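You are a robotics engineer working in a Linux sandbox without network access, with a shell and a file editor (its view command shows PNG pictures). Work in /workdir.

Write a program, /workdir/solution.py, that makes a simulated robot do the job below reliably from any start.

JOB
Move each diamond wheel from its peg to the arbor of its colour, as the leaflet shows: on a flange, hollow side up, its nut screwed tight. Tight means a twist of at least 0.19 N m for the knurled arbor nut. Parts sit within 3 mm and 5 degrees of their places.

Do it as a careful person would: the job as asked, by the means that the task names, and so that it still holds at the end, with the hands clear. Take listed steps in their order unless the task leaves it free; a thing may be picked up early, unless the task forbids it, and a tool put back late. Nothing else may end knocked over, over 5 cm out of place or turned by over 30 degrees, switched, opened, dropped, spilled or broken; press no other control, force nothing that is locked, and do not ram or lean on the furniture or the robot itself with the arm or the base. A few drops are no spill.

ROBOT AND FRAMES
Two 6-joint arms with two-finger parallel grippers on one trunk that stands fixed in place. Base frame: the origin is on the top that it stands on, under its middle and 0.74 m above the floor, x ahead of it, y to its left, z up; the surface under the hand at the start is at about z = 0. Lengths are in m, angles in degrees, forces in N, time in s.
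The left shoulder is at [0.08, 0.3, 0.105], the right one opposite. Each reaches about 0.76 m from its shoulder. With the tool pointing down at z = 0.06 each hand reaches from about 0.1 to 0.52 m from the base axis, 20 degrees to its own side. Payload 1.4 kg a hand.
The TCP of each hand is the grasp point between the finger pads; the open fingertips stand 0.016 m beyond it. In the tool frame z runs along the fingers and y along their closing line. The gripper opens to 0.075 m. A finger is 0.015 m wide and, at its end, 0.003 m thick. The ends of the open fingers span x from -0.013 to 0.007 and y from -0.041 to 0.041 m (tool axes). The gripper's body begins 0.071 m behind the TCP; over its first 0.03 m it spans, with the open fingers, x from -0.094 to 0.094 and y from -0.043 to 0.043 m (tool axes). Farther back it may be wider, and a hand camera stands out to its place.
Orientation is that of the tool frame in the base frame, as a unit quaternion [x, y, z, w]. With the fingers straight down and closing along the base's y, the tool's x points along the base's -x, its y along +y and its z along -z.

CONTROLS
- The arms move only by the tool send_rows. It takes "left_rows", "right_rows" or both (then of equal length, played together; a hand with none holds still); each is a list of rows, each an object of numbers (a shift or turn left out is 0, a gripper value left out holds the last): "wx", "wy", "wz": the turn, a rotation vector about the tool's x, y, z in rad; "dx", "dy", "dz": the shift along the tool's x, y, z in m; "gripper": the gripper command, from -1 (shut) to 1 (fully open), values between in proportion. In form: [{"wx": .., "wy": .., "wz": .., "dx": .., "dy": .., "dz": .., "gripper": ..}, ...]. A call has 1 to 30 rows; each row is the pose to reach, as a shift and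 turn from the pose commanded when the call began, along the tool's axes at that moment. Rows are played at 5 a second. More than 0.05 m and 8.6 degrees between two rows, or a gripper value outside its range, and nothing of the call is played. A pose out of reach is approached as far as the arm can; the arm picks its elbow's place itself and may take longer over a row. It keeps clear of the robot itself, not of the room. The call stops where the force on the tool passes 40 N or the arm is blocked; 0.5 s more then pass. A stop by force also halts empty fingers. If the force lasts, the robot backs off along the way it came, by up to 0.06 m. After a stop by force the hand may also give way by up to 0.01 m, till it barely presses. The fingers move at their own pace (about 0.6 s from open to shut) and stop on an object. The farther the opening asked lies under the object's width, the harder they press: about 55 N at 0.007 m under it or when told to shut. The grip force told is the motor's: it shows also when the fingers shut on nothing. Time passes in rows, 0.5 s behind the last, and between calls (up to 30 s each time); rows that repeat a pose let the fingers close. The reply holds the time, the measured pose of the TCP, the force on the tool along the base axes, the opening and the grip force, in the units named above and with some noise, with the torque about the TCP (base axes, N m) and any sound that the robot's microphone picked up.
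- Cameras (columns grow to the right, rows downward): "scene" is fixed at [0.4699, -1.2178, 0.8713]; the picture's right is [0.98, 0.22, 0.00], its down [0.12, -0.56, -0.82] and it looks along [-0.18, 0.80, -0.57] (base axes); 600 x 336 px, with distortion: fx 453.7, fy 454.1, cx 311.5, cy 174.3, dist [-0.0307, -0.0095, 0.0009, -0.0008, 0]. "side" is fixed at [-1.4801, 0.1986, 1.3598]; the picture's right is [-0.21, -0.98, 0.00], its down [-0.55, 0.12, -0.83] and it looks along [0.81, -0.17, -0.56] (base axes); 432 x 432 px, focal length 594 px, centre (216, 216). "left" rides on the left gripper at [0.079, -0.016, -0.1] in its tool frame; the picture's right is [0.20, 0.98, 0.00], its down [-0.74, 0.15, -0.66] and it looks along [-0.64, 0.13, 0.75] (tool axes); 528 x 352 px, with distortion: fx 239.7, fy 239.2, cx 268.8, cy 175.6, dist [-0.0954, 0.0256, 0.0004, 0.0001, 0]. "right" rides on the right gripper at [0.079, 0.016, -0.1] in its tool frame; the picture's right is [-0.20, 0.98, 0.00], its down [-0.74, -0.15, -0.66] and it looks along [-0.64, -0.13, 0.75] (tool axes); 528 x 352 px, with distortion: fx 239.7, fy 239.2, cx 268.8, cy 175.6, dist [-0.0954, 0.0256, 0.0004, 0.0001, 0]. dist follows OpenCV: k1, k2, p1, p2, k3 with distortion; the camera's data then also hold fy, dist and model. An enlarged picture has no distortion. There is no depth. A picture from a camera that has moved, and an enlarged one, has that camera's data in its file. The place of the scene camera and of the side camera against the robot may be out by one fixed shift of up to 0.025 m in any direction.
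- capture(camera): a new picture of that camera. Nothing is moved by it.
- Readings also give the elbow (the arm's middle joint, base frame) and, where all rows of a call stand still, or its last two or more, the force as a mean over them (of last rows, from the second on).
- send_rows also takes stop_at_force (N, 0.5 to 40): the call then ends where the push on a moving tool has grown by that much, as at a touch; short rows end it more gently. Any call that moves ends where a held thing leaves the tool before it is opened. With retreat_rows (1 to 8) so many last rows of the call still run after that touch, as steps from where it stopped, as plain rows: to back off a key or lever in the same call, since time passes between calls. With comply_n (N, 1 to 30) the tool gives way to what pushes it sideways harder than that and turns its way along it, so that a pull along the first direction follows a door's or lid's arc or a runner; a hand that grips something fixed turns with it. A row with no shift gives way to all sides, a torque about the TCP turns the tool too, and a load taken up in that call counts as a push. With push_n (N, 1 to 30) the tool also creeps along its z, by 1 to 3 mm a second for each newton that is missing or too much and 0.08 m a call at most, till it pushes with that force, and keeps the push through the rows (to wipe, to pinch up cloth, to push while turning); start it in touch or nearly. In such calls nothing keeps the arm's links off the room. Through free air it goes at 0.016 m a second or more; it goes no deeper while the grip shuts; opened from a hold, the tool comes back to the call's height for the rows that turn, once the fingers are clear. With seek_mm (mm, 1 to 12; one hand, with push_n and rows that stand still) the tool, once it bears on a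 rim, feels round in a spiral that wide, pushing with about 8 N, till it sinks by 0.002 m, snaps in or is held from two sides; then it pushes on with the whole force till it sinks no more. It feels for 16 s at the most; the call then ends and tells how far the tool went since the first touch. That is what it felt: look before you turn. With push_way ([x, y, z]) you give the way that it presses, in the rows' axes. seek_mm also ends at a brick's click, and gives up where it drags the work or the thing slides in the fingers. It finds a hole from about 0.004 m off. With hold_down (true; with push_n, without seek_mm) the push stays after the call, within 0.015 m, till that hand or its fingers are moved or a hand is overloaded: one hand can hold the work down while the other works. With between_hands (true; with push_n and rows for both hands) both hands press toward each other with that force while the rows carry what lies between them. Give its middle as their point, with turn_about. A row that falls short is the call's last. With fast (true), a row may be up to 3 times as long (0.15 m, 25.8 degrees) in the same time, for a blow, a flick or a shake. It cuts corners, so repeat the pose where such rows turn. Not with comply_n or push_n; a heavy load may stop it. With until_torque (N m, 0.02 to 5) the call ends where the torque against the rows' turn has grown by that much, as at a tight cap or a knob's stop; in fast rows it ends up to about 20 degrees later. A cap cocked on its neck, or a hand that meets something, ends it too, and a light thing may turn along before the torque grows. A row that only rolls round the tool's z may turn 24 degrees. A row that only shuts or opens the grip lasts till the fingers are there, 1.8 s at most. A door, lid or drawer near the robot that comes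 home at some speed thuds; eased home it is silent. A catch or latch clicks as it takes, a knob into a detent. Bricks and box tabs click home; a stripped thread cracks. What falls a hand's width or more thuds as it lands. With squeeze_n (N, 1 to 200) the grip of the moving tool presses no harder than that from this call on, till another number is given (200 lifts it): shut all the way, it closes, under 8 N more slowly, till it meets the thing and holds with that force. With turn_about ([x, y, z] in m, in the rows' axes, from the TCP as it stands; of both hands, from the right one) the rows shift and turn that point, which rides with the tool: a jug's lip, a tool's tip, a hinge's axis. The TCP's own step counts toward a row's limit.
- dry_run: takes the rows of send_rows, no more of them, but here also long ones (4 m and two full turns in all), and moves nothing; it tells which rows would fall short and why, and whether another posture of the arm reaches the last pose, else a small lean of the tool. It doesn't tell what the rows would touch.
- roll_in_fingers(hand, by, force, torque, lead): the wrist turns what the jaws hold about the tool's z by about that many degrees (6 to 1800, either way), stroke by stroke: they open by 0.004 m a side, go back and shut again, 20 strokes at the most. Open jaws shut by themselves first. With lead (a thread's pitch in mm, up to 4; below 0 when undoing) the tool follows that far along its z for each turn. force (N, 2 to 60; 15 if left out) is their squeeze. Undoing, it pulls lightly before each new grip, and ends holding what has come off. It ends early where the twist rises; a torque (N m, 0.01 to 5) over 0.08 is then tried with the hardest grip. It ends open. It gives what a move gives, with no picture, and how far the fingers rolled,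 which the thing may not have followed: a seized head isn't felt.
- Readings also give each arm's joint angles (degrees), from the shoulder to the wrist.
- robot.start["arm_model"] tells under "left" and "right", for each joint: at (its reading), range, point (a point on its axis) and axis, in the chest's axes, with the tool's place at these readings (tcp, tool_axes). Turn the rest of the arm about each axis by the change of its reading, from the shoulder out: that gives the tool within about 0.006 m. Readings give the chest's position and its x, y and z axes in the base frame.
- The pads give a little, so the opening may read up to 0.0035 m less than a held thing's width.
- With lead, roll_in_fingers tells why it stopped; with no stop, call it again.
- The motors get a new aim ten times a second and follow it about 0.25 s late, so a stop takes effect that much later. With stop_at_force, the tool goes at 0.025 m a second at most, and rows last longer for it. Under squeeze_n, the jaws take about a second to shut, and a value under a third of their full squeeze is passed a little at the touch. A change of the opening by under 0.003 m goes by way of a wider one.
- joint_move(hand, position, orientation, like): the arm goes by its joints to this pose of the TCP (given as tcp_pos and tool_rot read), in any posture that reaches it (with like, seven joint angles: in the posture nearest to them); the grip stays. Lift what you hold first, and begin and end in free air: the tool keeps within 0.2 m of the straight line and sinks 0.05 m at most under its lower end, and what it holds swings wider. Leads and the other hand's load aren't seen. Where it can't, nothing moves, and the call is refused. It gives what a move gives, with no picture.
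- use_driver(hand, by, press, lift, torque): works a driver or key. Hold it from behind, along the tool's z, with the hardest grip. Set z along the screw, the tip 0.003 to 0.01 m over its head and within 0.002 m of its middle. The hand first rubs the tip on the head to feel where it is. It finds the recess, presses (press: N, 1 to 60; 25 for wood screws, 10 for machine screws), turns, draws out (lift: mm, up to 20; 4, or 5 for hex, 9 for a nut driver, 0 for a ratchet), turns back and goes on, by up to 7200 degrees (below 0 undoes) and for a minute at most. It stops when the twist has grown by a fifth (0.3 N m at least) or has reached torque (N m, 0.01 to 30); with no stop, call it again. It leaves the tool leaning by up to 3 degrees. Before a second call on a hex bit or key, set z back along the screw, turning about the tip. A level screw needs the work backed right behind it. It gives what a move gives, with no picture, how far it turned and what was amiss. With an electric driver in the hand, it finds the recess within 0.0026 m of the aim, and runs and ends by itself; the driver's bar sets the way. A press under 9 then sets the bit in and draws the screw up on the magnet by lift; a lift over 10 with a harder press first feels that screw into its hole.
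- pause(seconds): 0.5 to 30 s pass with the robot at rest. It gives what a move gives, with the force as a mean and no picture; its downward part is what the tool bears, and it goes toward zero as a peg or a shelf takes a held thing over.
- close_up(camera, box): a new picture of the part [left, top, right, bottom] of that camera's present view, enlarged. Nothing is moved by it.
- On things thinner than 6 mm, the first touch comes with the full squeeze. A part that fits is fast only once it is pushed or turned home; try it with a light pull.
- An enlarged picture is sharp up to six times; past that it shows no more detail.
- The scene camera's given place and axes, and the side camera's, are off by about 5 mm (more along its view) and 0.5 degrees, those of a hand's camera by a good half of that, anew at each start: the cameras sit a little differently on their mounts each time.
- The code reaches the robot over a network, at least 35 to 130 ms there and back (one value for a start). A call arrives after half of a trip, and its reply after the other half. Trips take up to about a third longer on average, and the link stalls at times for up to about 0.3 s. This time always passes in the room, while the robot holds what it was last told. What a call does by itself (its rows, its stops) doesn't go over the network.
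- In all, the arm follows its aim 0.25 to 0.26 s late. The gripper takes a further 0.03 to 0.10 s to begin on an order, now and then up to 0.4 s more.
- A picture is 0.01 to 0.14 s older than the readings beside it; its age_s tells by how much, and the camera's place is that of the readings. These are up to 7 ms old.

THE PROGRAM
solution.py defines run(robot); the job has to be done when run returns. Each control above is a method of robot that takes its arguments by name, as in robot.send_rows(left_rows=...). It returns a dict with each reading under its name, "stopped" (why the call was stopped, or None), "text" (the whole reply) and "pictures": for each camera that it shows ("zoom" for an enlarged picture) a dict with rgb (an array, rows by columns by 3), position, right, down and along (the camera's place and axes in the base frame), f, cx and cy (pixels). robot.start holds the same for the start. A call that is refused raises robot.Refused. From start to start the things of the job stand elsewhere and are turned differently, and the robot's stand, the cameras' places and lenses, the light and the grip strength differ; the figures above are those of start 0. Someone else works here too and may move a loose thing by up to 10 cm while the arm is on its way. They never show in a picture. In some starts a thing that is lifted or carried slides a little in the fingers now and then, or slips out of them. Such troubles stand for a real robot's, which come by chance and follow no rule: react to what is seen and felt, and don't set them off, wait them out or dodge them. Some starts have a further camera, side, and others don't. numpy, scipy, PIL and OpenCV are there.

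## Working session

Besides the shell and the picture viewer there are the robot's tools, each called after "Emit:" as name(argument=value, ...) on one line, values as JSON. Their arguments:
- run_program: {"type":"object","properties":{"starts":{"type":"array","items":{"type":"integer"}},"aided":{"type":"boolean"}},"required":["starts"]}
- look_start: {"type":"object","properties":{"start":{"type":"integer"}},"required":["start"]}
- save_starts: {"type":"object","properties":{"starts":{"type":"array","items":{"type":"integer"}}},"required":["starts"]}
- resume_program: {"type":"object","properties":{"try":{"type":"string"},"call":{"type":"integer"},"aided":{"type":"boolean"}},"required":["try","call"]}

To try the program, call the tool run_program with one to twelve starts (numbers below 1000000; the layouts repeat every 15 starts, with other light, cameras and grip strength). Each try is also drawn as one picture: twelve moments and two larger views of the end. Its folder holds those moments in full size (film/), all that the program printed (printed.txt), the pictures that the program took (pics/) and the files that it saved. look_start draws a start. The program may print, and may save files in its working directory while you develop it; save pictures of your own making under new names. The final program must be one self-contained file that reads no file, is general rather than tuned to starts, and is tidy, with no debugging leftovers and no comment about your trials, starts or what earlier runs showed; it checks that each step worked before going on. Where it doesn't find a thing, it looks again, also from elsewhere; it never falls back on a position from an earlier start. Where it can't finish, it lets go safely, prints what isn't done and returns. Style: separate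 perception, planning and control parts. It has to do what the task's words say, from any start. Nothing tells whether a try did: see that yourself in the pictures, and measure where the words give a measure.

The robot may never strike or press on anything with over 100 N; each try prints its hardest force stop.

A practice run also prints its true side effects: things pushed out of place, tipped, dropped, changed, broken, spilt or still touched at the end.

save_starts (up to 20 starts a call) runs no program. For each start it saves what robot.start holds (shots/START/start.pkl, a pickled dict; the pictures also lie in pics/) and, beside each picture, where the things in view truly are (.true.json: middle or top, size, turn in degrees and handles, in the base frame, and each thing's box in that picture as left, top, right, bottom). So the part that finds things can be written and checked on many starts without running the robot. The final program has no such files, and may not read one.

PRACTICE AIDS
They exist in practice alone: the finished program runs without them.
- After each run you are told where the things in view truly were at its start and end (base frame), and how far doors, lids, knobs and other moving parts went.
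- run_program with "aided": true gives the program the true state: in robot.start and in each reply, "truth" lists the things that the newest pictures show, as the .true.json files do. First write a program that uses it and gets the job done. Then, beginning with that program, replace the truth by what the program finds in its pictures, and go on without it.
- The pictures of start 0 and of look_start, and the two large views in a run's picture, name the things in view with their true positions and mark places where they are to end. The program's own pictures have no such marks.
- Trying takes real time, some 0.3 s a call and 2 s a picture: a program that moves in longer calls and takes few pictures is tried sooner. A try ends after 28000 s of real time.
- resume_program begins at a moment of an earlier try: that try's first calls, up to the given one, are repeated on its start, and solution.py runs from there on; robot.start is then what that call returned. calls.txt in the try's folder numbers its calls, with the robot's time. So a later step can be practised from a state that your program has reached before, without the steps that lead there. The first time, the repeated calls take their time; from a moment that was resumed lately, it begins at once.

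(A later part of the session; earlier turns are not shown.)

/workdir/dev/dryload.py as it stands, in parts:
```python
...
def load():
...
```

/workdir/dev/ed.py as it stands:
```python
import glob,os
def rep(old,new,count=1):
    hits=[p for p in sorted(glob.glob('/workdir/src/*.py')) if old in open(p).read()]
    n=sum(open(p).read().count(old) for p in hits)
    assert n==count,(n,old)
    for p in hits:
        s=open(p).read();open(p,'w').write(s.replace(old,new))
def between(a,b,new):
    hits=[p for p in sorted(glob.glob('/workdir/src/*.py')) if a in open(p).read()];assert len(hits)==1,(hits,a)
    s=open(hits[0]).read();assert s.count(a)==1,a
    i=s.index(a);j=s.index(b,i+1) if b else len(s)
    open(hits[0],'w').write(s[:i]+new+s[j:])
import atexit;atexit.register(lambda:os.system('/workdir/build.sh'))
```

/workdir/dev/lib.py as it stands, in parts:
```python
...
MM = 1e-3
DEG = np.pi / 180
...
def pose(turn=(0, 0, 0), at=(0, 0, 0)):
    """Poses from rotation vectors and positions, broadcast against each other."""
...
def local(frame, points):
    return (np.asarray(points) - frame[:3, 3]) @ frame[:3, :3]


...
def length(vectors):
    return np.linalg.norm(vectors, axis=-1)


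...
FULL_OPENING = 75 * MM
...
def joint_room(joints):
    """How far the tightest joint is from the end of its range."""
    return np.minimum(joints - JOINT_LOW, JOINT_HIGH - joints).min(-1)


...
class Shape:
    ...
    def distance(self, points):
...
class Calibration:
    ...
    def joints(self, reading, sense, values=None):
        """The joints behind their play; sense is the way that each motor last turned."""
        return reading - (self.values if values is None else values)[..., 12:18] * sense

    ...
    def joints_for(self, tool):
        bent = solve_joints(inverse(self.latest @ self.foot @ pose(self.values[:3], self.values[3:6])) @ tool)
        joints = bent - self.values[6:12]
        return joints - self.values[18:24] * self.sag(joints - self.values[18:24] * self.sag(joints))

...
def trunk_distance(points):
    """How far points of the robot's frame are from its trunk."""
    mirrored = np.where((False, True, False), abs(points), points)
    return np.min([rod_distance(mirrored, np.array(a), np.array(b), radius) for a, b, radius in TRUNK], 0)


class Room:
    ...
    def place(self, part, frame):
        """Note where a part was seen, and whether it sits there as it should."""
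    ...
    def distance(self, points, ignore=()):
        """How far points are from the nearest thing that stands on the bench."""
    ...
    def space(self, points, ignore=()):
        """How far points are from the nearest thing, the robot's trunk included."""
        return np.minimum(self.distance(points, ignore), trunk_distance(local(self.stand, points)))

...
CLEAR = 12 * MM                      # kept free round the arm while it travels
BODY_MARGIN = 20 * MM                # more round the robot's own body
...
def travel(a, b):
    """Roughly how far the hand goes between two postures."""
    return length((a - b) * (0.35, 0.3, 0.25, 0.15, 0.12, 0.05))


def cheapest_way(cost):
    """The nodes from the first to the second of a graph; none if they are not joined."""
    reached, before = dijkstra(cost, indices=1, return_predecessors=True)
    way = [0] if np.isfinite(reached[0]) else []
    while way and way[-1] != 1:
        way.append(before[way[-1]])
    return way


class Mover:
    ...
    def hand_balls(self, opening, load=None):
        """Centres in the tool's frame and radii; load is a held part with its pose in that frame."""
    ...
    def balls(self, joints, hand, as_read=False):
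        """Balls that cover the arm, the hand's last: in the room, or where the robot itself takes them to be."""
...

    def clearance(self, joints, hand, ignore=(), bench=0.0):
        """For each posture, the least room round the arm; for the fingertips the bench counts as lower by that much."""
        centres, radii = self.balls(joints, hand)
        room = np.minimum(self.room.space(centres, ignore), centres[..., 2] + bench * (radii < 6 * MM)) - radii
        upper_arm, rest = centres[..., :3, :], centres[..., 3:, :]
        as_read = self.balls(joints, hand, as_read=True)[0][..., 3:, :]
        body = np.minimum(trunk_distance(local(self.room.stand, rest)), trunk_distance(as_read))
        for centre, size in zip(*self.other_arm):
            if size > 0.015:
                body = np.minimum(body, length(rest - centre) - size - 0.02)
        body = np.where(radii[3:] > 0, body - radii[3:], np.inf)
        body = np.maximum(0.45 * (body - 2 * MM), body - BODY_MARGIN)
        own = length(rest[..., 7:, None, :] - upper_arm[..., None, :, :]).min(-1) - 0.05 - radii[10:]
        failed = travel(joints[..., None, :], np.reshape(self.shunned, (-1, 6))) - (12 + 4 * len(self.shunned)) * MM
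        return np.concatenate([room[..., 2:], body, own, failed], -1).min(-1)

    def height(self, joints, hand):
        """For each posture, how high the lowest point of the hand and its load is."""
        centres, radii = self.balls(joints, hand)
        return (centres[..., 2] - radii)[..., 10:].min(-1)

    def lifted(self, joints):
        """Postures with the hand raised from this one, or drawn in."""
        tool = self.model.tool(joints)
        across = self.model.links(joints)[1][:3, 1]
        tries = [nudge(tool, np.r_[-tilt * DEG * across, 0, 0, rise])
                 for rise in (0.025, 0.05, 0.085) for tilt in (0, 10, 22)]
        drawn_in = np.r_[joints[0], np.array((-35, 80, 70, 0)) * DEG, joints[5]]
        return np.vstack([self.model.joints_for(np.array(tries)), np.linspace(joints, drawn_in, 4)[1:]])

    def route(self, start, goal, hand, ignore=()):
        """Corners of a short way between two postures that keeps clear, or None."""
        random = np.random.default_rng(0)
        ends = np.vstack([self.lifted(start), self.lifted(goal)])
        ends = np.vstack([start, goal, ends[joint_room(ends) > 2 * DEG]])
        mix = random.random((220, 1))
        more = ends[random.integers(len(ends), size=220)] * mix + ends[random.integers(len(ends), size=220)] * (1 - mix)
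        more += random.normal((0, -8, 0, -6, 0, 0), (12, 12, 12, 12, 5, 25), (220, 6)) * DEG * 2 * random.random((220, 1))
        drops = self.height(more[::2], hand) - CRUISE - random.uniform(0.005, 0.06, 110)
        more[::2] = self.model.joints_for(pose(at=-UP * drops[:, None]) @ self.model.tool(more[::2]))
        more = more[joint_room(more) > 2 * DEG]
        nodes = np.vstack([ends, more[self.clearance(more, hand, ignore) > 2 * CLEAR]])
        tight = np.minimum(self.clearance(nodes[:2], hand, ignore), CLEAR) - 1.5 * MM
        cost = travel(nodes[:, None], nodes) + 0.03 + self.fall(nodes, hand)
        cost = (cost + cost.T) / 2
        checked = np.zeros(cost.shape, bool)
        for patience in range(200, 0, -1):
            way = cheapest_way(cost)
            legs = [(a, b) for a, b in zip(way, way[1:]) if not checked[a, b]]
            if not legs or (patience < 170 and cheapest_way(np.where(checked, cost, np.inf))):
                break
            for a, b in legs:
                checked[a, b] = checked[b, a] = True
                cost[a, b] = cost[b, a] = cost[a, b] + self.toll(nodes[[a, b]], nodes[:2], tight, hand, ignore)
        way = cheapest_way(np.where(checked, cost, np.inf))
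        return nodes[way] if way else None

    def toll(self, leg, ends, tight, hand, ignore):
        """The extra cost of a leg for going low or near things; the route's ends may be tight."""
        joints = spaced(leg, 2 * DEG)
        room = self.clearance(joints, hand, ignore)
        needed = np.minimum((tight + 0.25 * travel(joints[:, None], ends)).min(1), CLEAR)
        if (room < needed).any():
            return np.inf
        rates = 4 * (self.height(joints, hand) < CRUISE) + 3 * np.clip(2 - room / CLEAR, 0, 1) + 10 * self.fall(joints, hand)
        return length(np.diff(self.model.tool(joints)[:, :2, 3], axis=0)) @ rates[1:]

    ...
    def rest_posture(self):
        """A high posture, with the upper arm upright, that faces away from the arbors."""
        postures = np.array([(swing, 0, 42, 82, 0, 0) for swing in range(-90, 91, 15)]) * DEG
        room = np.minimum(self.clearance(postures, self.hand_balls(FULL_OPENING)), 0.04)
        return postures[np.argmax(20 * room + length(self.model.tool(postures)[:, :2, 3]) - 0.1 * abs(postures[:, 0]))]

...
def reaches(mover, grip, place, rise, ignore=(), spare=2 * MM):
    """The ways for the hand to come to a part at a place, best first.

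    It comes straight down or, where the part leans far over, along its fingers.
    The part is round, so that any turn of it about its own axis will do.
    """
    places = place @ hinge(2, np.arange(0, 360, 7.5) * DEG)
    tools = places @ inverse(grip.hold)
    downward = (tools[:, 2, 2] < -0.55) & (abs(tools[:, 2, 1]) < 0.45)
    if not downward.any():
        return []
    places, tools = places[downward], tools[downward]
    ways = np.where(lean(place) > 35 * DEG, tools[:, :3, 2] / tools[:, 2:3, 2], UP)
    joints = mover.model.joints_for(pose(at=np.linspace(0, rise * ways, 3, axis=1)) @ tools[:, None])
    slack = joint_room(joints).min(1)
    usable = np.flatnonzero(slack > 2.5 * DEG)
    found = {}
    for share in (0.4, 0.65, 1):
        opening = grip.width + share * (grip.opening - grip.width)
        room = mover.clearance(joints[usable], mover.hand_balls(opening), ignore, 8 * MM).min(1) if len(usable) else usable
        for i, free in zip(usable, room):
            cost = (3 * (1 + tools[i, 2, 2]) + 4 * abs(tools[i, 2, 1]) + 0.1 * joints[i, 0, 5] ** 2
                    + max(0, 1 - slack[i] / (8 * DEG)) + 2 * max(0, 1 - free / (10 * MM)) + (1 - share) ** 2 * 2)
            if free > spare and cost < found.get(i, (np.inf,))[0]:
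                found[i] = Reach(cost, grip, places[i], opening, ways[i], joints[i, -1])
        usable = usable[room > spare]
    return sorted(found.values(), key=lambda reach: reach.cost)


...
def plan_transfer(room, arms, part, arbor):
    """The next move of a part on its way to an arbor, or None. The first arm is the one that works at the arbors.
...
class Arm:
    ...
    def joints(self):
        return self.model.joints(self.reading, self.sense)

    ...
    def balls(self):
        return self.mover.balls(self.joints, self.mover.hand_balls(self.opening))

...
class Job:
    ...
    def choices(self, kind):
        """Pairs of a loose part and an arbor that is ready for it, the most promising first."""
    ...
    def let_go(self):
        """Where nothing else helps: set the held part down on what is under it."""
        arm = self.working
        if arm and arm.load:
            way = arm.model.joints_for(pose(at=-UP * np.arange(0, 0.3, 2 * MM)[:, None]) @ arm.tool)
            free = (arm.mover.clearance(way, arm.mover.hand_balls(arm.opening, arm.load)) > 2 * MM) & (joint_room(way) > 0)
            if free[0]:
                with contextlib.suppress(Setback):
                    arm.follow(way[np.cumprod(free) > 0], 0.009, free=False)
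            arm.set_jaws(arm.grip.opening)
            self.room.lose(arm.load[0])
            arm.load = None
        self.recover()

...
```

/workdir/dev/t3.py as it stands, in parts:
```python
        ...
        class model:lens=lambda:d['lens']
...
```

View /workdir/runs/019_start1031/film.png

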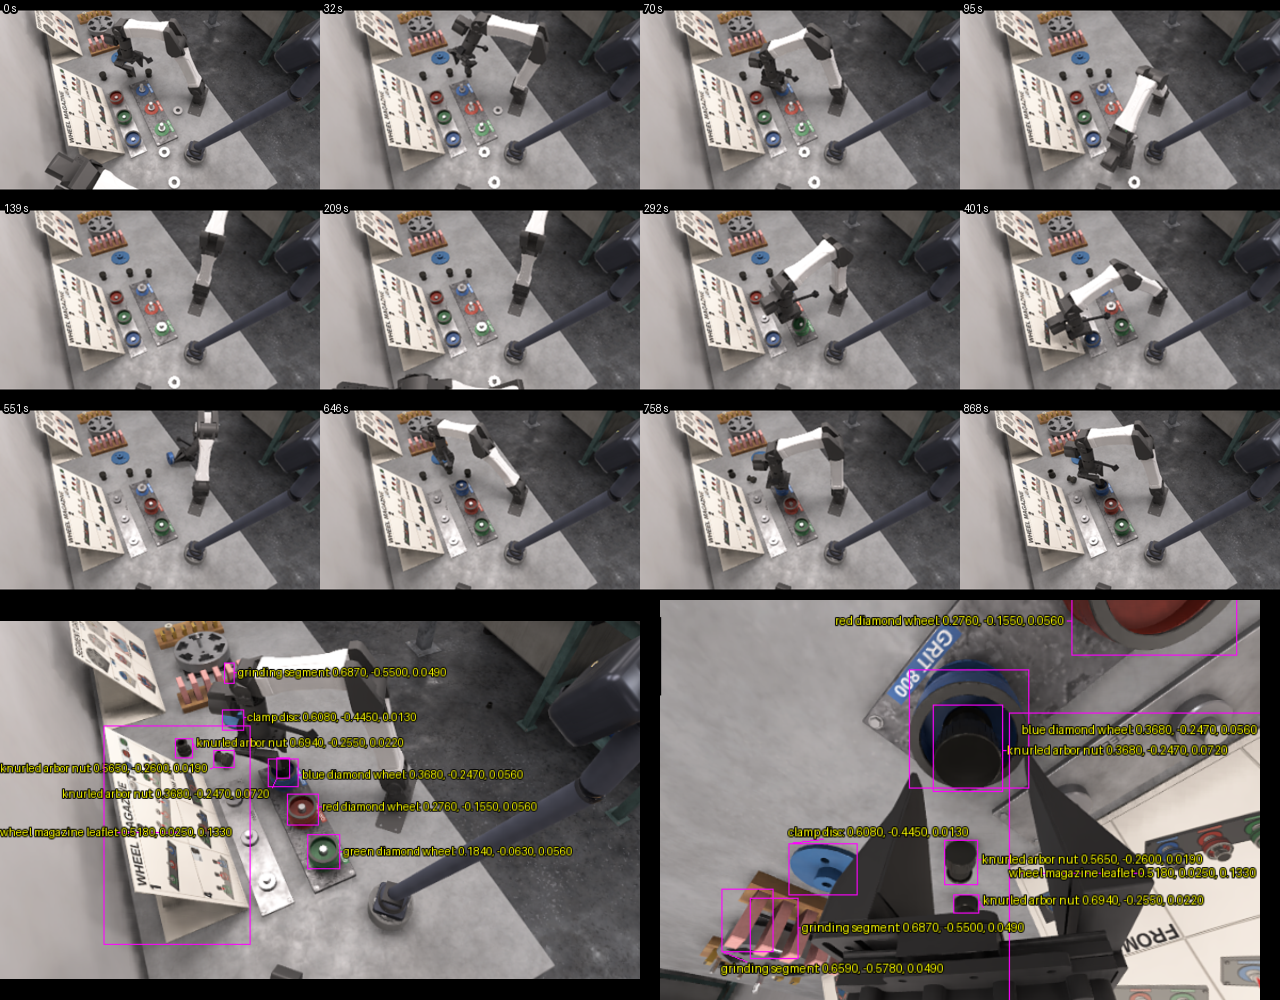

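```bash
cd /workdir/dev && cat > q1.py <<'E'
import sys,pickle
from lib import *
np.set_printoptions(suppress=True,linewidth=200,precision=1)
def terms(m,joints,hand):
    c,r=m.balls(joints,hand);ar=m.balls(joints,hand,as_read=True)[0]
    out={'room':m.room.distance(c)-r,'trunk':trunk_distance(local(m.room.stand,c))-r,'asread':trunk_distance(ar)-r,
     'other':np.min([length(c-a)-s-r for a,s in zip(*m.other_arm) if s>.015],0)}
    return {k:(int(np.argmin(v[3:])+3),round(v[3:].min()*1e3,1)) for k,v in out.items()},round(m.clearance(joints,hand)*1e3,1)
if __name__=='__main__':
  for n,goal in((91,[94,32,77,51,10,28]),(125,[-131,12,108,57,-2,112])):
    job=pickle.load(open(f'../runs/019_start1031/o/{n:04}_job.pkl','rb'));arm=job.working;m=arm.mover;m.shunned.clear()
    print(arm.name,[a.model.foot[:3,3]*1e3 for a in job.arms],job.room.stand[:3,3]*1e3,local(job.room.stand,np.array([-.377,.054,0]))*1e3)
    hand=m.hand_balls(arm.opening,arm.load);goal=np.array(goal)*DEG
    for j in np.linspace(arm.joints,goal,8):print(j/DEG,terms(m,j,hand))
    for j in m.lifted(goal):print('  ',j/DEG,terms(m,j,hand))
E
python q1.py
```

```text
right [array([ -54.1, -261.3,    0. ]), array([-475.6,  165.7,    0. ])] [-306.2  -84.6    0. ] [ 47.  148.4   0. ]
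[62.6 10.2 98.1 72.4 -0.8 -1.5] ({'room': (10, np.float64(35.0)), 'trunk': (12, np.float64(118.9)), 'asread': (12, np.float64(116.9)), 'other': (9, np.float64(245.3))}, np.float64(35.0))
[67.1 13.3 95.1 69.4  0.7  2.7] ({'room': (30, np.float64(22.3)), 'trunk': (12, np.float64(102.9)), 'asread': (12, np.float64(101.8)), 'other': (9, np.float64(210.6))}, np.float64(22.3))
[71.6 16.4 92.  66.3  2.3  7. ] ({'room': (30, np.float64(33.8)), 'trunk': (12, np.float64(89.4)), 'asread': (12, np.float64(89.6)), 'other': (9, np.float64(175.2))}, np.float64(33.8))
[76.1 19.5 89.  63.2  3.8 11.2] ({'room': (30, np.float64(55.7)), 'trunk': (59, np.float64(67.1)), 'asread': (59, np.float64(69.2)), 'other': (9, np.float64(140.0))}, np.float64(47.1))
[80.5 22.7 86.  60.2  5.4 15.4] ({'room': (30, np.float64(54.2)), 'trunk': (59, np.float64(34.1)), 'asread': (59, np.float64(36.4)), 'other': (9, np.float64(106.0))}, np.float64(14.4))
[85.  25.8 83.  57.1  6.9 19.6] ({'room': (12, np.float64(41.7)), 'trunk': (59, np.float64(3.3)), 'asread': (59, np.float64(6.4)), 'other': (9, np.float64(75.5))}, np.float64(0.6))
[89.5 28.9 80.  54.1  8.5 23.8] ({'room': (12, np.float64(30.9)), 'trunk': (59, np.float64(-11.4)), 'asread': (59, np.float64(-7.6)), 'other': (9, np.float64(51.9))}, np.float64(-11.4))
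[94. 32. 77. 51. 10. 28.] ({'room': (30, np.float64(25.9)), 'trunk': (59, np.float64(9.1)), 'asread': (59, np.float64(11.4)), 'other': (9, np.float64(40.2))}, np.float64(3.2))
   [93.9 31.6 72.  56.4 10.  27.9] ({'room': (30, np.float64(50.2)), 'trunk': (59, np.float64(6.4)), 'asread': (59, np.float64(8.7)), 'other': (48, np.float64(40.1))}, np.float64(2.0))
   [93.9 22.1 88.5 39.4 10.  27.9] ({'room': (30, np.float64(46.6)), 'trunk': (59, np.float64(-3.1)), 'asread': (59, np.float64(-0.1)), 'other': (48, np.float64(57.5))}, np.float64(-3.1))
   [ 93.9  13.1 105.5  19.3   9.9  27.9] ({'room': (30, np.float64(43.0)), 'trunk': (59, np.float64(-7.9)), 'asread': (59, np.float64(-4.6)), 'other': (48, np.float64(80.7))}, np.float64(-7.9))
   [93.9 31.8 65.9 62.2 10.  27.9] ({'room': (30, np.float64(74.9)), 'trunk': (59, np.float64(5.3)), 'asread': (59, np.float64(7.7)), 'other': (48, np.float64(41.4))}, np.float64(1.5))
   [93.9 21.5 83.5 44.9  9.9 27.9] ({'room': (30, np.float64(71.4)), 'trunk': (59, np.float64(-5.7)), 'asread': (59, np.float64(-2.4)), 'other': (48, np.float64(60.4))}, np.float64(-5.7))
   [ 93.9  11.9 101.2  24.8   9.9  27.9] ({'room': (30, np.float64(67.9)), 'trunk': (59, np.float64(-12.8)), 'asread': (59, np.float64(-9.0)), 'other': (48, np.float64(84.2))}, np.float64(-12.8))
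   [93.8 33.5 55.2 71.3  9.9 27.8] ({'room': (30, np.float64(109.7)), 'trunk': (59, np.float64(6.6)), 'asread': (59, np.float64(9.3)), 'other': (9, np.float64(41.0))}, np.float64(2.1))
   [93.8 21.7 75.3 52.9  9.9 27.8] ({'room': (30, np.float64(106.3)), 'trunk': (59, np.float64(-5.7)), 'asread': (59, np.float64(-2.0)), 'other': (48, np.float64(58.1))}, np.float64(-5.7))
   [93.8 11.  94.3 32.6  9.8 27.8] ({'room': (30, np.float64(102.8)), 'trunk': (59, np.float64(-15.9)), 'asread': (59, np.float64(-11.4)), 'other': (48, np.float64(81.0))}, np.float64(-15.9))
   [94.   9.7 78.  57.3  6.7 28. ] ({'room': (30, np.float64(210.0)), 'trunk': (59, np.float64(-18.6)), 'asread': (59, np.float64(-15.5)), 'other': (9, np.float64(105.4))}, np.float64(-18.6))
   [ 94.  -12.7  79.   63.7   3.3  28. ] ({'room': (30, np.float64(290.7)), 'trunk': (24, np.float64(52.4)), 'asread': (24, np.float64(54.8)), 'other': (48, np.float64(200.8))}, np.float64(32.4))
   [ 94. -35.  80.  70.   0.  28.] ({'room': (30, np.float64(355.7)), 'trunk': (12, np.float64(111.2)), 'asread': (12, np.float64(111.1)), 'other': (10, np.float64(332.9))}, np.float64(91.1))
left [array([ -54.1, -261.3,    0. ]), array([-475.6,  165.7,    0. ])] [-310.2  -85.9    0. ] [ 50.8 146.5   0. ]
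[-88.  -11.3 132.7  62.6   4.3 -16.9] ({'room': (48, np.float64(110.0)), 'trunk': (64, np.float64(13.2)), 'asread': (64, np.float64(11.4)), 'other': (9, np.float64(263.6))}, np.float64(7.6))
[-94.1  -7.9 129.2  61.8   3.4   1.5] ({'room': (48, np.float64(115.2)), 'trunk': (46, np.float64(4.2)), 'asread': (46, np.float64(8.0)), 'other': (9, np.float64(249.2))}, np.float64(1.0))
[-100.3   -4.6  125.6   61.     2.5   19.9] ({'room': (22, np.float64(121.0)), 'trunk': (9, np.float64(-20.4)), 'asread': (9, np.float64(-16.8)), 'other': (9, np.float64(241.4))}, np.float64(-20.4))
[-106.4   -1.3  122.1   60.2    1.6   38.4] ({'room': (12, np.float64(117.6)), 'trunk': (9, np.float64(-52.4)), 'asread': (9, np.float64(-49.7)), 'other': (9, np.float64(241.0))}, np.float64(-52.4))
[-112.6    2.   118.6   59.4    0.7   56.8] ({'room': (63, np.float64(117.9)), 'trunk': (9, np.float64(-47.1)), 'asread': (9, np.float64(-51.6)), 'other': (9, np.float64(249.7))}, np.float64(-47.1))
[-118.7    5.4  115.1   58.6   -0.2   75.2] ({'room': (65, np.float64(129.6)), 'trunk': (64, np.float64(-32.5)), 'asread': (64, np.float64(-21.4)), 'other': (9, np.float64(267.4))}, np.float64(-32.5))
[-124.9    8.7  111.5   57.8   -1.1   93.6] ({'room': (59, np.float64(161.3)), 'trunk': (58, np.float64(-10.7)), 'asread': (58, np.float64(-19.2)), 'other': (59, np.float64(227.1))}, np.float64(-10.7))
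[-131.   12.  108.   57.   -2.  112.] ({'room': (30, np.float64(209.4)), 'trunk': (8, np.float64(20.8)), 'asread': (8, np.float64(22.3)), 'other': (59, np.float64(227.1))}, np.float64(8.4))
   [-131.    10.6  103.9   62.6   -2.   112. ] ({'room': (67, np.float64(213.2)), 'trunk': (8, np.float64(13.4)), 'asread': (8, np.float64(15.5)), 'other': (59, np.float64(226.7))}, np.float64(5.1))
   [-131.     2.4  115.1   49.4   -2.   112. ] ({'room': (30, np.float64(214.1)), 'trunk': (59, np.float64(12.2)), 'asread': (59, np.float64(0.1)), 'other': (59, np.float64(233.8))}, np.float64(-0.8))
   [-131.    -6.2  128.2   32.9   -2.   112. ] ({'room': (59, np.float64(208.9)), 'trunk': (59, np.float64(-10.5)), 'asread': (59, np.float64(-20.5)), 'other': (59, np.float64(243.6))}, np.float64(-10.5))
   [-130.9    9.7   99.2   68.1   -2.   112.1] ({'room': (67, np.float64(219.8)), 'trunk': (8, np.float64(6.6)), 'asread': (8, np.float64(9.4)), 'other': (59, np.float64(227.6))}, np.float64(2.1))
   [-130.9    1.3  110.6   55.1   -2.   112.1] ({'room': (67, np.float64(220.7)), 'trunk': (59, np.float64(7.9)), 'asread': (59, np.float64(-4.8)), 'other': (59, np.float64(234.5))}, np.float64(-3.1))
   [-130.9   -7.9  123.8   39.1   -2.   112.1] ({'room': (30, np.float64(221.3)), 'trunk': (59, np.float64(-13.7)), 'asread': (59, np.float64(-24.5)), 'other': (59, np.float64(244.7))}, np.float64(-13.7))
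   [-130.9    9.3   91.7   76.    -2.   112.1] ({'room': (67, np.float64(233.2)), 'trunk': (8, np.float64(-2.0)), 'asread': (8, np.float64(2.4)), 'other': (59, np.float64(225.8))}, np.float64(-2.0))
   [-130.9    0.5  103.3   63.1   -2.   112.1] ({'room': (67, np.float64(233.7)), 'trunk': (59, np.float64(4.4)), 'asread': (59, np.float64(-8.4)), 'other': (59, np.float64(232.9))}, np.float64(-4.7))
   [-130.9   -9.2  116.8   47.3   -1.9  112.1] ({'room': (30, np.float64(234.3)), 'trunk': (59, np.float64(-13.9)), 'asread': (59, np.float64(-23.0)), 'other': (59, np.float64(242.8))}, np.float64(-13.9))
   [-131.    -3.7   98.7   61.3   -1.3  112. ] ({'room': (4, np.float64(252.2)), 'trunk': (58, np.float64(-12.1)), 'asread': (58, np.float64(-22.5)), 'other': (59, np.float64(232.4))}, np.float64(-12.1))
   [-131.   -19.3   89.3   65.7   -0.7  112. ] ({'room': (3, np.float64(193.1)), 'trunk': (78, np.float64(-9.2)), 'asread': (77, np.float64(-5.0)), 'other': (59, np.float64(243.4))}, np.float64(-9.2))
   [-131.  -35.   80.   70.    0.  112.] ({'room': (4, np.float64(104.6)), 'trunk': (63, np.float64(74.7)), 'asread': (64, np.float64(84.9)), 'other': (65, np.float64(327.1))}, np.float64(58.8))
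```

```bash
cd /workdir/dev && python - <<'E'
from ed import *
between("    def clearance(self, joints, hand, ignore=(), bench=0.0):","    def height(self",'''    def clearance(self, joints, hand, ignore=(), bench=0.0):
        """For each posture, the least room round the arm; for the fingertips the bench counts as lower by that much."""
        centres, radii = self.balls(joints, hand)
        room = np.minimum(self.room.space(centres, ignore), centres[..., 2] + bench * (radii < 6 * MM)) - radii
        upper_arm, rest = centres[..., :3, :], centres[..., 3:, :]
        as_read = self.balls(joints, hand, as_read=True)[0][..., 3:, :]
        body = np.minimum(trunk_distance(local(self.room.stand, rest)), trunk_distance(as_read))
        for centre, size in zip(*self.other_arm):
            if size > 0.015:
                body = np.minimum(body, length(rest - centre) - size - 0.02)
        body = np.where(radii[3:] > 0, body - radii[3:], np.inf)
        body = np.maximum(0.45 * (body - 2 * MM), body - BODY_MARGIN)
        own = length(rest[..., 7:, None, :] - upper_arm[..., None, :, :]).min(-1) - 0.05 - radii[10:]
        failed = travel(joints[..., None, :], np.reshape(self.shunned, (-1, 6))) - (12 + 4 * len(self.shunned)) * MM
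        return np.concatenate([room[..., 2:], body, own, failed], -1).min(-1)

    def hooked(self, joints, hand):
        """Which postures are caught behind the trunk, so that the arm can neither swing back nor draw in."""
        caught = abs(joints[:, 0]) > 55 * DEG
        if caught.any():
            ways = np.linspace(joints[caught], retreats(joints[caught]), 9)
            centres, radii = self.balls(ways, hand, as_read=True)
            room = (trunk_distance(centres) - radii)[..., 3:].min(-1)
            caught[caught] = (room < np.minimum(room[0], BODY_MARGIN + CLEAR) - 2 * MM).any(0).all(0)
        return caught

''')
rep('''        drawn_in = np.r_[joints[0], np.array((-35, 80, 70, 0)) * DEG, joints[5]]
        return np.vstack([self.model.joints_for(np.array(tries)), np.linspace(joints, drawn_in, 4)[1:]])
''','''        return np.vstack([self.model.joints_for(np.array(tries)), *np.linspace(joints, retreats(joints), 4)[1:]])
''')
rep('"""Postures with the hand raised from this one, or drawn in."""','"""Postures with the hand raised from this one, swung back or drawn in."""')
rep('''def cheapest_way(cost):''','''def retreats(joints):
    """Postures swung back towards the front, and drawn in."""
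    return np.array([joints * (0.7, 1, 1, 1, 1, 1), joints * (1, 0, 0, 0, 0, 1) + np.array((0, -35, 80, 70, 0, 0)) * DEG])


def cheapest_way(cost):''')
rep('''    usable = np.flatnonzero(slack > 2.5 * DEG)
''','''    usable = np.flatnonzero(slack > 2.5 * DEG)
    usable = usable[~mover.hooked(joints[usable, -1], mover.hand_balls(grip.opening))]
''')
rep("def route(self, start, goal, hand, ignore=()):","def route(self, start, goal, hand):")
rep("self.clearance(more, hand, ignore)","self.clearance(more, hand)")
rep("self.clearance(nodes[:2], hand, ignore)","self.clearance(nodes[:2], hand)")
rep("nodes[:2], tight, hand, ignore)","nodes[:2], tight, hand)")
rep("def toll(self, leg, ends, tight, hand, ignore):","def toll(self, leg, ends, tight, hand):")
rep("room = self.clearance(joints, hand, ignore)","room = self.clearance(joints, hand)")
rep('''            free = (arm.mover.clearance(way, arm.mover.hand_balls(arm.opening, arm.load)) > 2 * MM) & (joint_room(way) > 0)
''','''            centres, radii = arm.mover.balls(way, arm.mover.hand_balls(arm.opening, arm.load))
            room = np.minimum(self.room.distance(centres), centres[..., 2]) - radii
            free = (room.min(1) > 2 * MM) & (joint_room(way) > -DEG)
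''')
E
cat > q2.py <<'E'
import sys,pickle,time
from lib import *
np.set_printoptions(suppress=True,linewidth=200,precision=0)
job=pickle.load(open(f'../runs/019_start1031/o/0091_job.pkl','rb'));room=job.room
part,arbor=job.choices('flange')[0]
a,b=job.arms
for x,y in((a,b),(b,a)):x.mover.other_arm=y.mover.balls(y.mover.rest_posture(),y.mover.hand_balls(FULL_OPENING))
for i in range(3):
    t=time.time();tr=plan_transfer(room,job.arms,part,arbor)
    if tr is None:print('NONE');break
    m=tr.arm.mover;p=tr.pick
    r1=m.route(m.rest_posture(),p.joints,m.hand_balls(p.opening))
    part.held=True;w=reaches(m,p.grip,tr.goal.pose,tr.goal.rise)[0]
    r2=m.route(p.joints,w.joints,m.hand_balls(p.grip.width,(part,p.grip.hold)))
    print(tr.arm.name,tr.cost,p.joints/DEG,w.joints/DEG,tr.goal.pose[:3,3]*1e3,r1 is not None,r2 is not None,time.time()-t)
    room.place(part,tr.goal.pose)
    if tr.goal.arbor:break
E
python q2.py; cat t5.py t.py
```

```text
left 2.3740777655598135 [-86. -11. 133.  63.   2. -19.] [-70.  10. 111.  62.   3. -40.] [-260.   20.    0.] True True 3.22263765335083
right 0.00040218680980897857 [82. 27. 87. 64. -1.  4.] [ 34.   6. 103.  69.  -0.   0.] [ 0.  0. 28.] True True 2.245943307876587
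"""map (base frame) of where an upright part can be picked, by which arm"""
import sys,time
from lib import *
import truth as TR
from show import true_room
from multiprocessing import Pool
class R:
    def pause(s,**k):return s.start
N=int(sys.argv[2]);kind=sys.argv[1]
r=R();r.start=TR.start(N);room=true_room(N);job=Job(r,room);a,b=job.arms
for x,y in((a,b),(b,a)):x.mover.other_arm=y.mover.balls(y.mover.rest_posture(),y.mover.hand_balls(FULL_OPENING))
part=room.all_of(kind)[0];room.parts=[part]+room.all_of('wheel')
x0,x1,y0,y1,st=map(float,sys.argv[3:8])
def row(x):
    s=''
    for y in np.arange(y0,y1,-st):
        part.pose=shift(*carry(room.stand,(x,y,0)))
        sk=carry(part.pose,part.shape.skin)
        if min(corner_distance(abs(sk-m)-h).min() for m,h in BLOCKS)<0:s+='#';continue
        p=[bool(best_picks(arm.mover,part,part.pose,0,56*DEG)) for arm in (a,b)]
        s+='.abB'[p[0]+2*p[1]]
    return f'{x:5.2f} '+s
print('\n'.join(Pool(2).map(row,np.arange(x0,x1,-st),1)))
import sys,time;sys.path.insert(0,'/workdir/dev')
from lib import *
import truth as TR
from show import true_room
class R:
    def pause(s,**k):return s.start
for N in map(int,sys.argv[1:]):
    r=R();r.start=TR.start(N);room=true_room(N);job=Job(r,room);t=time.time()
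    a,b=job.arms
    for x,y in((a,b),(b,a)):x.mover.other_arm=y.mover.balls(y.mover.rest_posture(),y.mover.hand_balls(FULL_OPENING))
    print('==',N,a.name,np.round(a.mover.rest_posture()/DEG),np.round(b.mover.rest_posture()/DEG))
    for kind in SHAPES:
        for i in range(8):
            ch=job.choices(kind)
            if not ch:break
            part,arbor=ch[0];t=time.time();tr=plan_transfer(room,job.arms,part,arbor)
            if tr is None:print('  NONE',part,part.at,arbor);break
            print('  ',part,np.round(part.at,2)[:2],arbor if tr.goal.arbor else np.round(tr.goal.pose[:2,3],2),tr.arm.name,round(tr.cost,2),round(tr.pick.grip.tilt/DEG),round(tr.pick.opening/MM),np.round(tr.pick.joints/DEG),f'{time.time()-t:.1f}s',end=' ')
            room.place(part,tr.goal.pose)
            if kind=='nut' and tr.goal.arbor:
                w=plan_stroke(a.mover,part,arbor);print('stroke',len(w),w and round(w[0].grip.tilt/DEG),end='')
            print()
```

```bash
cd /workdir/dev && (timeout 550 python t.py 0 1 2 3 4 5 6 > /tmp/a.txt 2>&1 & timeout 550 python t.py 7 8 9 10 11 12 13 14 > /tmp/b.txt 2>&1; wait); cat /tmp/a.txt /tmp/b.txt | awk '/==/{printf "%s ",$2; next} {for(i=1;i<=NF;i++) if($i=="right"||$i=="left"){c=$(i+1)}; if(c>1.5||/NONE|Error/) print}'
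```

```text
0 1    flange [-0.26  0.3 ] [-0.28 -0.02] left 1.56 0 75 [ -5.  20.  98.  62.   0. -43.] 1.4s 
   nut [0.27 0.12] green arbor right 1.96 30 62 [  2.  54.  39.  57. -10. -18.] 0.1s stroke 27 0
2    nut [0.3  0.08] green arbor right 1.95 30 62 [-2. 50. 48. 52. -5. -8.] 0.2s stroke 27 0
3    flange [-0.26  0.3 ] [-0.28  0.02] left 1.91 -10 75 [ -4.   9. 114.  59.  10. -79.] 1.3s 
   nut [0.3  0.14] green arbor right 1.95 30 62 [-0. 52. 43. 54. -0. -0.] 0.1s stroke 27 0
4    nut [0.28 0.22] [ 0.18 -0.14] right 2.75 40 62 [ 6. 55. 43. 42. -1. -1.] 1.0s 
5    flange [-0.24  0.27] [-0.28 -0.02] right 2.2 35 66 [61. 58. 38. 50. 13. 20.] 1.4s 
   nut [0.32 0.07] green arbor right 1.95 30 62 [-3. 53. 43. 54. -2. -3.] 0.1s stroke 27 0
6    flange [-0.09 -0.16] blue arbor right 1.6 -20 75 [ 14.  -9. 137.  71.  -7.  20.] 0.4s 
   nut [0.33 0.16] [ 0.18 -0.14] right 2.75 40 62 [-2. 49. 53. 37. -1. -1.] 1.0s 
7    nut [0.24 0.1 ] red arbor right 1.53 -15 62 [ -5.  56.  37.  81. -14. 108.] 0.3s stroke 28 0
   nut [0.35 0.19] [ 0.16 -0.14] right 7.5 55 62 [ 4. 58. 46. 20.  3.  2.] 0.7s 
8    nut [0.27 0.25] [ 0.18 -0.14] right 3.34 45 62 [  5.  57.  40.  39. -17. -18.] 1.0s 
9    nut [0.34 0.25] red arbor left 1.92 25 62 [-39.  56.  34.  64.  -1.  -1.] 0.3s stroke 28 0
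10    nut [0.31 0.12] green arbor right 1.95 30 62 [-3. 51. 46. 53. -2. -3.] 0.2s stroke 27 0
11    flange [-0.38  0.05] red arbor right 2.23 20 75 [ 91.  31.  81.  48.  -5. -13.] 0.5s 
   nut [0.32 0.17] red arbor right 1.95 30 62 [ 4. 52. 44. 53. -2. -3.] 0.1s stroke 28 0
12 13    nut [0.29 0.12] green arbor right 2.61 30 62 [ 2. 58. 32. 59. -3. -5.] 0.1s stroke 27 0
14    flange [-0.34  0.14] green arbor right 1.51 -25 75 [ 65.  54.  51.  69. -24. 104.] 0.5s 
   flange [-0.29  0.23] [-0.28 -0.  ] right 1.93 35 75 [69. 51. 51. 42.  1.  1.] 1.5s 
```

Emit:
run_program(starts=[46,47,48,50,51,53,56,59], aided=true)

```text
start 46: the program ran to its end; ended at 947 s after 468 calls; force stops 0; side effects: none; picture: runs/020_start46/film.png
truly, at the start (base frame, m): backing flange middle [0.102, 0.039, 0.007], turned -13.0 degrees; green diamond wheel middle [0.449, -0.053, 0.038], turned -45.0 degrees; backing flange middle [0.378, 0.241, 0.007], turned -52.0 degrees; red diamond wheel middle [0.541, -0.145, 0.038], turned -45.0 degrees; backing flange middle [0.195, 0.177, 0.007], turned -77.0 degrees; blue diamond wheel middle [0.357, 0.039, 0.038], turned -45.0 degrees; knurled arbor nut middle [0.509, -0.216, 0.022], turned 140.0 degrees; knurled arbor nut middle [0.622, -0.262, 0.022], turned 162.0 degrees; knurled arbor nut middle [0.318, -0.301, 0.022], turned 102.0 degrees; clamp disc middle [0.679, -0.445, 0.013], turned -5.0 degrees; wheel magazine leaflet middle [0.603, 0.018, 0.133], turned -47.0 degrees; grinding segment middle [0.73, -0.578, 0.049], turned 45.0 degrees; grinding segment middle [0.758, -0.55, 0.049], turned 45.0 degrees
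truly, at the end (base frame, m): backing flange middle [0.438, -0.248, 0.035], turned -81.0 degrees; green diamond wheel middle [0.255, -0.064, 0.056], turned 27.0 degrees; backing flange middle [0.254, -0.064, 0.035], turned 173.0 degrees; red diamond wheel middle [0.346, -0.156, 0.056], turned 55.0 degrees; backing flange middle [0.346, -0.156, 0.035], turned -25.0 degrees; blue diamond wheel middle [0.438, -0.248, 0.056], turned -61.0 degrees; knurled arbor nut middle [0.438, -0.247, 0.072], turned 140.0 degrees; knurled arbor nut middle [0.255, -0.064, 0.072], turned -130.0 degrees; knurled arbor nut middle [0.346, -0.156, 0.072], turned 131.0 degrees
calls 468 real 811 cpu 56

start 47: the program ran to its end; ended at 987 s after 516 calls; force stops 0; side effects: none; picture: runs/020_start47/film.png
truly, at the start (base frame, m): backing flange middle [0.145, -0.199, 0.007], turned 21.0 degrees; green diamond wheel middle [0.449, -0.053, 0.038], turned -45.0 degrees; backing flange middle [0.109, 0.032, 0.007], turned 135.0 degrees; red diamond wheel middle [0.541, -0.145, 0.038], turned -45.0 degrees; backing flange middle [0.061, 0.134, 0.007], turned 172.0 degrees; blue diamond wheel middle [0.357, 0.039, 0.038], turned -45.0 degrees; knurled arbor nut middle [0.379, -0.418, 0.022], turned -180.0 degrees; knurled arbor nut middle [0.231, -0.297, 0.022], turned 84.0 degrees; knurled arbor nut middle [0.616, -0.311, 0.022], turned 155.0 degrees; wheel magazine leaflet middle [0.557, 0.088, 0.133], turned -42.0 degrees; clamp disc middle [0.679, -0.445, 0.013], turned -5.0 degrees; grinding segment middle [0.73, -0.578, 0.049], turned 45.0 degrees
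truly, at the end (base frame, m): backing flange middle [0.438, -0.247, 0.035], turned 28.0 degrees; green diamond wheel middle [0.254, -0.064, 0.056], turned -7.0 degrees; backing flange middle [0.347, -0.155, 0.035], turned 175.0 degrees; red diamond wheel middle [0.347, -0.155, 0.056], turned 33.0 degrees; backing flange middle [0.254, -0.064, 0.035], turned 127.0 degrees; blue diamond wheel middle [0.439, -0.248, 0.056], turned -73.0 degrees; knurled arbor nut middle [0.346, -0.156, 0.072], turned -128.0 degrees; knurled arbor nut middle [0.438, -0.247, 0.072], turned 122.0 degrees; knurled arbor nut middle [0.255, -0.064, 0.072], turned -84.0 degrees
the fingers did not close on the green wheel. [230]x1; calls 516 real 829 cpu 63

start 48: the program ran to its end; ended at 934 s after 571 calls; force stops 0; side effects: none; picture: runs/020_start48/film.png
truly, at the start (base frame, m): backing flange middle [0.338, 0.208, 0.007], turned 78.0 degrees; green diamond wheel middle [0.414, -0.088, 0.038], turned -45.0 degrees; backing flange middle [0.124, -0.013, 0.007], turned 104.0 degrees; red diamond wheel middle [0.506, -0.18, 0.038], turned -45.0 degrees; backing flange middle [0.251, 0.243, 0.007], turned -150.0 degrees; blue diamond wheel middle [0.322, 0.004, 0.038], turned -45.0 degrees; knurled arbor nut middle [0.202, -0.235, 0.022], turned 137.0 degrees; knurled arbor nut middle [0.623, -0.304, 0.022], turned 166.0 degrees; knurled arbor nut middle [0.3, -0.457, 0.022], turned -110.0 degrees; clamp disc middle [0.643, -0.481, 0.013], turned -5.0 degrees; wheel magazine leaflet middle [0.542, 0.023, 0.133], turned -47.0 degrees; grinding segment middle [0.695, -0.613, 0.049], turned 45.0 degrees; grinding segment middle [0.75, -0.558, 0.049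], turned 45.0 degrees
truly, at the end (base frame, m): backing flange middle [0.219, -0.099, 0.035], turned -118.0 degrees; green diamond wheel middle [0.22, -0.099, 0.056], turned 0.0 degrees; backing flange middle [0.403, -0.283, 0.035], turned 30.0 degrees; red diamond wheel middle [0.311, -0.191, 0.056], turned -42.0 degrees; backing flange middle [0.311, -0.191, 0.035], turned 165.0 degrees; blue diamond wheel middle [0.403, -0.283, 0.056], turned -96.0 degrees; knurled arbor nut middle [0.403, -0.283, 0.072], turned 152.0 degrees; knurled arbor nut middle [0.219, -0.099, 0.072], turned -140.0 degrees; knurled arbor nut middle [0.311, -0.191, 0.072], turned -49.0 degrees; wheel magazine leaflet middle [0.542, 0.023, 0.133], turned -47.0 degrees
the left arm finds no free way. [244]x1; calls 571 real 851 cpu 75

start 50: the program ran to its end; ended at 926 s after 476 calls; force stops 0; side effects: none; picture: runs/020_start50/film.png
truly, at the start (base frame, m): backing flange middle [0.117, -0.084, 0.007], turned -151.0 degrees; green diamond wheel middle [0.449, -0.053, 0.038], turned -45.0 degrees; backing flange middle [0.073, 0.132, 0.007], turned -176.0 degrees; red diamond wheel middle [0.541, -0.145, 0.038], turned -45.0 degrees; backing flange middle [0.368, 0.209, 0.007], turned 85.0 degrees; blue diamond wheel middle [0.357, 0.039, 0.038], turned -45.0 degrees; knurled arbor nut middle [0.242, -0.296, 0.022], turned 49.0 degrees; knurled arbor nut middle [0.537, -0.315, 0.022], turned 24.0 degrees; knurled arbor nut middle [0.623, -0.328, 0.022], turned 36.0 degrees; clamp disc middle [0.679, -0.445, 0.013], turned -5.0 degrees; wheel magazine leaflet middle [0.606, 0.042, 0.133], turned -44.0 degrees; grinding segment middle [0.73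, -0.578, 0.049], turned 45.0 degrees; grinding segment middle [0.758, -0.55, 0.049], turned 45.0 degrees
truly, at the end (base frame, m): backing flange middle [0.438, -0.248, 0.035], turned 149.0 degrees; green diamond wheel middle [0.255, -0.064, 0.056], turned 7.0 degrees; backing flange middle [0.347, -0.155, 0.035], turned 109.0 degrees; red diamond wheel middle [0.347, -0.155, 0.056], turned -8.0 degrees; backing flange middle [0.254, -0.063, 0.035], turned 88.0 degrees; blue diamond wheel middle [0.439, -0.248, 0.056], turned -50.0 degrees; knurled arbor nut middle [0.438, -0.247, 0.072], turned 19.0 degrees; knurled arbor nut middle [0.346, -0.156, 0.072], turned 144.0 degrees; knurled arbor nut middle [0.255, -0.064, 0.072], turned 96.0 degrees
calls 476 real 803 cpu 53

start 51: the program ran to its end; ended at 871 s after 438 calls; force stops 0; side effects: none; picture: runs/020_start51/film.png
truly, at the start (base frame, m): backing flange middle [0.237, 0.167, 0.007], turned -16.0 degrees; green diamond wheel middle [0.414, -0.088, 0.038], turned -45.0 degrees; backing flange middle [0.188, 0.035, 0.007], turned -134.0 degrees; red diamond wheel middle [0.506, -0.18, 0.038], turned -45.0 degrees; backing flange middle [0.138, -0.242, 0.007], turned -63.0 degrees; blue diamond wheel middle [0.322, 0.004, 0.038], turned -45.0 degrees; knurled arbor nut middle [0.57, -0.367, 0.022], turned 83.0 degrees; knurled arbor nut middle [0.247, -0.447, 0.022], turned -91.0 degrees; knurled arbor nut middle [0.656, -0.314, 0.022], turned 136.0 degrees; wheel magazine leaflet middle [0.55, 0.032, 0.133], turned -48.0 degrees
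truly, at the end (base frame, m): backing flange middle [0.22, -0.099, 0.035], turned -143.0 degrees; green diamond wheel middle [0.219, -0.099, 0.056], turned -39.0 degrees; backing flange middle [0.311, -0.191, 0.035], turned -178.0 degrees; red diamond wheel middle [0.311, -0.191, 0.056], turned 4.0 degrees; backing flange middle [0.403, -0.283, 0.035], turned -138.0 degrees; blue diamond wheel middle [0.403, -0.283, 0.056], turned -101.0 degrees; knurled arbor nut middle [0.311, -0.191, 0.072], turned 113.0 degrees; knurled arbor nut middle [0.403, -0.283, 0.072], turned 6.0 degrees; knurled arbor nut middle [0.219, -0.099, 0.072], turned -172.0 degrees
calls 438 real 775 cpu 52

start 53: the program ran to its end; ended at 907 s after 481 calls; force stops 0; side effects: none; picture: runs/020_start53/film.png
truly, at the start (base frame, m): backing flange middle [0.182, 0.044, 0.007], turned 139.0 degrees; green diamond wheel middle [0.414, -0.088, 0.038], turned -45.0 degrees; backing flange middle [0.07, -0.097, 0.007], turned -141.0 degrees; red diamond wheel middle [0.506, -0.18, 0.038], turned -45.0 degrees; backing flange middle [0.207, 0.151, 0.007], turned -178.0 degrees; blue diamond wheel middle [0.322, 0.004, 0.038], turned -45.0 degrees; knurled arbor nut middle [0.389, -0.458, 0.022], turned -5.0 degrees; knurled arbor nut middle [0.532, -0.3, 0.022], turned -19.0 degrees; knurled arbor nut middle [0.678, -0.204, 0.022], turned -139.0 degrees; clamp disc middle [0.643, -0.481, 0.013], turned -5.0 degrees; wheel magazine leaflet middle [0.521, 0.05, 0.133], turned -47.0 degrees; grinding segment middle [0.695, -0.613, 0.049], turned 45.0 degrees; grinding segment middle [0.722, -0.586, 0.049], turned 45.0 degrees; grinding segment middle [0.75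, -0.558, 0.049], turned 45.0 degrees
truly, at the end (base frame, m): backing flange middle [0.311, -0.191, 0.035], turned 86.0 degrees; green diamond wheel middle [0.219, -0.099, 0.056], turned -16.0 degrees; backing flange middle [0.403, -0.283, 0.035], turned -58.0 degrees; red diamond wheel middle [0.311, -0.191, 0.056], turned -79.0 degrees; backing flange middle [0.219, -0.099, 0.035], turned -165.0 degrees; blue diamond wheel middle [0.403, -0.283, 0.056], turned -96.0 degrees; knurled arbor nut middle [0.403, -0.283, 0.072], turned 17.0 degrees; knurled arbor nut middle [0.311, -0.191, 0.072], turned -86.0 degrees; knurled arbor nut middle [0.219, -0.099, 0.072], turned -100.0 degrees
the held thing left the tool [132]x1; calls 481 real 800 cpu 61

start 56: the program ran to its end; ended at 903 s after 478 calls; force stops 0; side effects: none; picture: runs/020_start56/film.png
truly, at the start (base frame, m): backing flange middle [0.133, 0.039, 0.007], turned 119.0 degrees; green diamond wheel middle [0.378, -0.053, 0.038], turned -45.0 degrees; backing flange middle [0.048, 0.149, 0.007], turned -99.0 degrees; red diamond wheel middle [0.47, -0.145, 0.038], turned -45.0 degrees; backing flange middle [0.144, -0.194, 0.007], turned 15.0 degrees; blue diamond wheel middle [0.286, 0.039, 0.038], turned -45.0 degrees; knurled arbor nut middle [0.62, -0.261, 0.022], turned -116.0 degrees; knurled arbor nut middle [0.486, -0.336, 0.022], turned 18.0 degrees; knurled arbor nut middle [0.381, -0.371, 0.022], turned 125.0 degrees; clamp disc middle [0.608, -0.445, 0.013], turned -5.0 degrees; wheel magazine leaflet middle [0.517, 0.024, 0.133], turned -45.0 degrees; grinding segment middle [0.659, -0.578, 0.049], turned 45.0 degrees; grinding segment middle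 [0.687, -0.55, 0.049], turned 45.0 degrees; grinding segment middle [0.715, -0.523, 0.049], turned 45.0 degrees; grinding segment middle [0.742, -0.495, 0.049], turned 45.0 degrees; segment holder middle [0.728, -0.509, 0.011], turned -45.0 degrees
truly, at the end (base frame, m): backing flange middle [0.184, -0.064, 0.035], turned 81.0 degrees; green diamond wheel middle [0.184, -0.064, 0.056], turned -28.0 degrees; backing flange middle [0.275, -0.156, 0.035], turned -75.0 degrees; red diamond wheel middle [0.275, -0.156, 0.056], turned -4.0 degrees; backing flange middle [0.367, -0.248, 0.035], turned 16.0 degrees; blue diamond wheel middle [0.367, -0.247, 0.056], turned -93.0 degrees; knurled arbor nut middle [0.276, -0.156, 0.072], turned -79.0 degrees; knurled arbor nut middle [0.184, -0.064, 0.072], turned 123.0 degrees; knurled arbor nut middle [0.368, -0.247, 0.072], turned 147.0 degrees
calls 478 real 787 cpu 64

start 59: the program ran to its end; ended at 939 s after 524 calls; force stops 0; side effects: none; picture: runs/020_start59/film.png
truly, at the start (base frame, m): backing flange middle [0.149, -0.143, 0.007], turned -75.0 degrees; green diamond wheel middle [0.414, -0.018, 0.038], turned -45.0 degrees; backing flange middle [0.174, 0.218, 0.007], turned 174.0 degrees; red diamond wheel middle [0.506, -0.11, 0.038], turned -45.0 degrees; backing flange middle [0.272, 0.247, 0.007], turned -125.0 degrees; blue diamond wheel middle [0.322, 0.074, 0.038], turned -45.0 degrees; knurled arbor nut middle [0.267, -0.34, 0.022], turned 124.0 degrees; knurled arbor nut middle [0.565, -0.22, 0.022], turned 33.0 degrees; knurled arbor nut middle [0.296, -0.249, 0.022], turned 69.0 degrees; clamp disc middle [0.643, -0.41, 0.013], turned -5.0 degrees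; wheel magazine leaflet middle [0.569, 0.074, 0.133], turned -46.0 degrees; grinding segment middle [0.75, -0.488, 0.049], turned 45.0 degrees; grinding segment middle [0.777, -0.46, 0.049], turned 45.0 degrees; segment holder middle [0.764, -0.474, 0.011], turned -45.0 degrees
truly, at the end (base frame, m): backing flange middle [0.403, -0.212, 0.035], turned -104.0 degrees; green diamond wheel middle [0.219, -0.029, 0.056], turned 21.0 degrees; backing flange middle [0.219, -0.028, 0.035], turned -14.0 degrees; red diamond wheel middle [0.311, -0.12, 0.056], turned -90.0 degrees; backing flange middle [0.311, -0.12, 0.035], turned -156.0 degrees; blue diamond wheel middle [0.403, -0.213, 0.056], turned -94.0 degrees; knurled arbor nut middle [0.403, -0.212, 0.072], turned -177.0 degrees; knurled arbor nut middle [0.311, -0.12, 0.072], turned -73.0 degrees; knurled arbor nut middle [0.219, -0.028, 0.072], turned 101.0 degrees
calls 524 real 845 cpu 69
```

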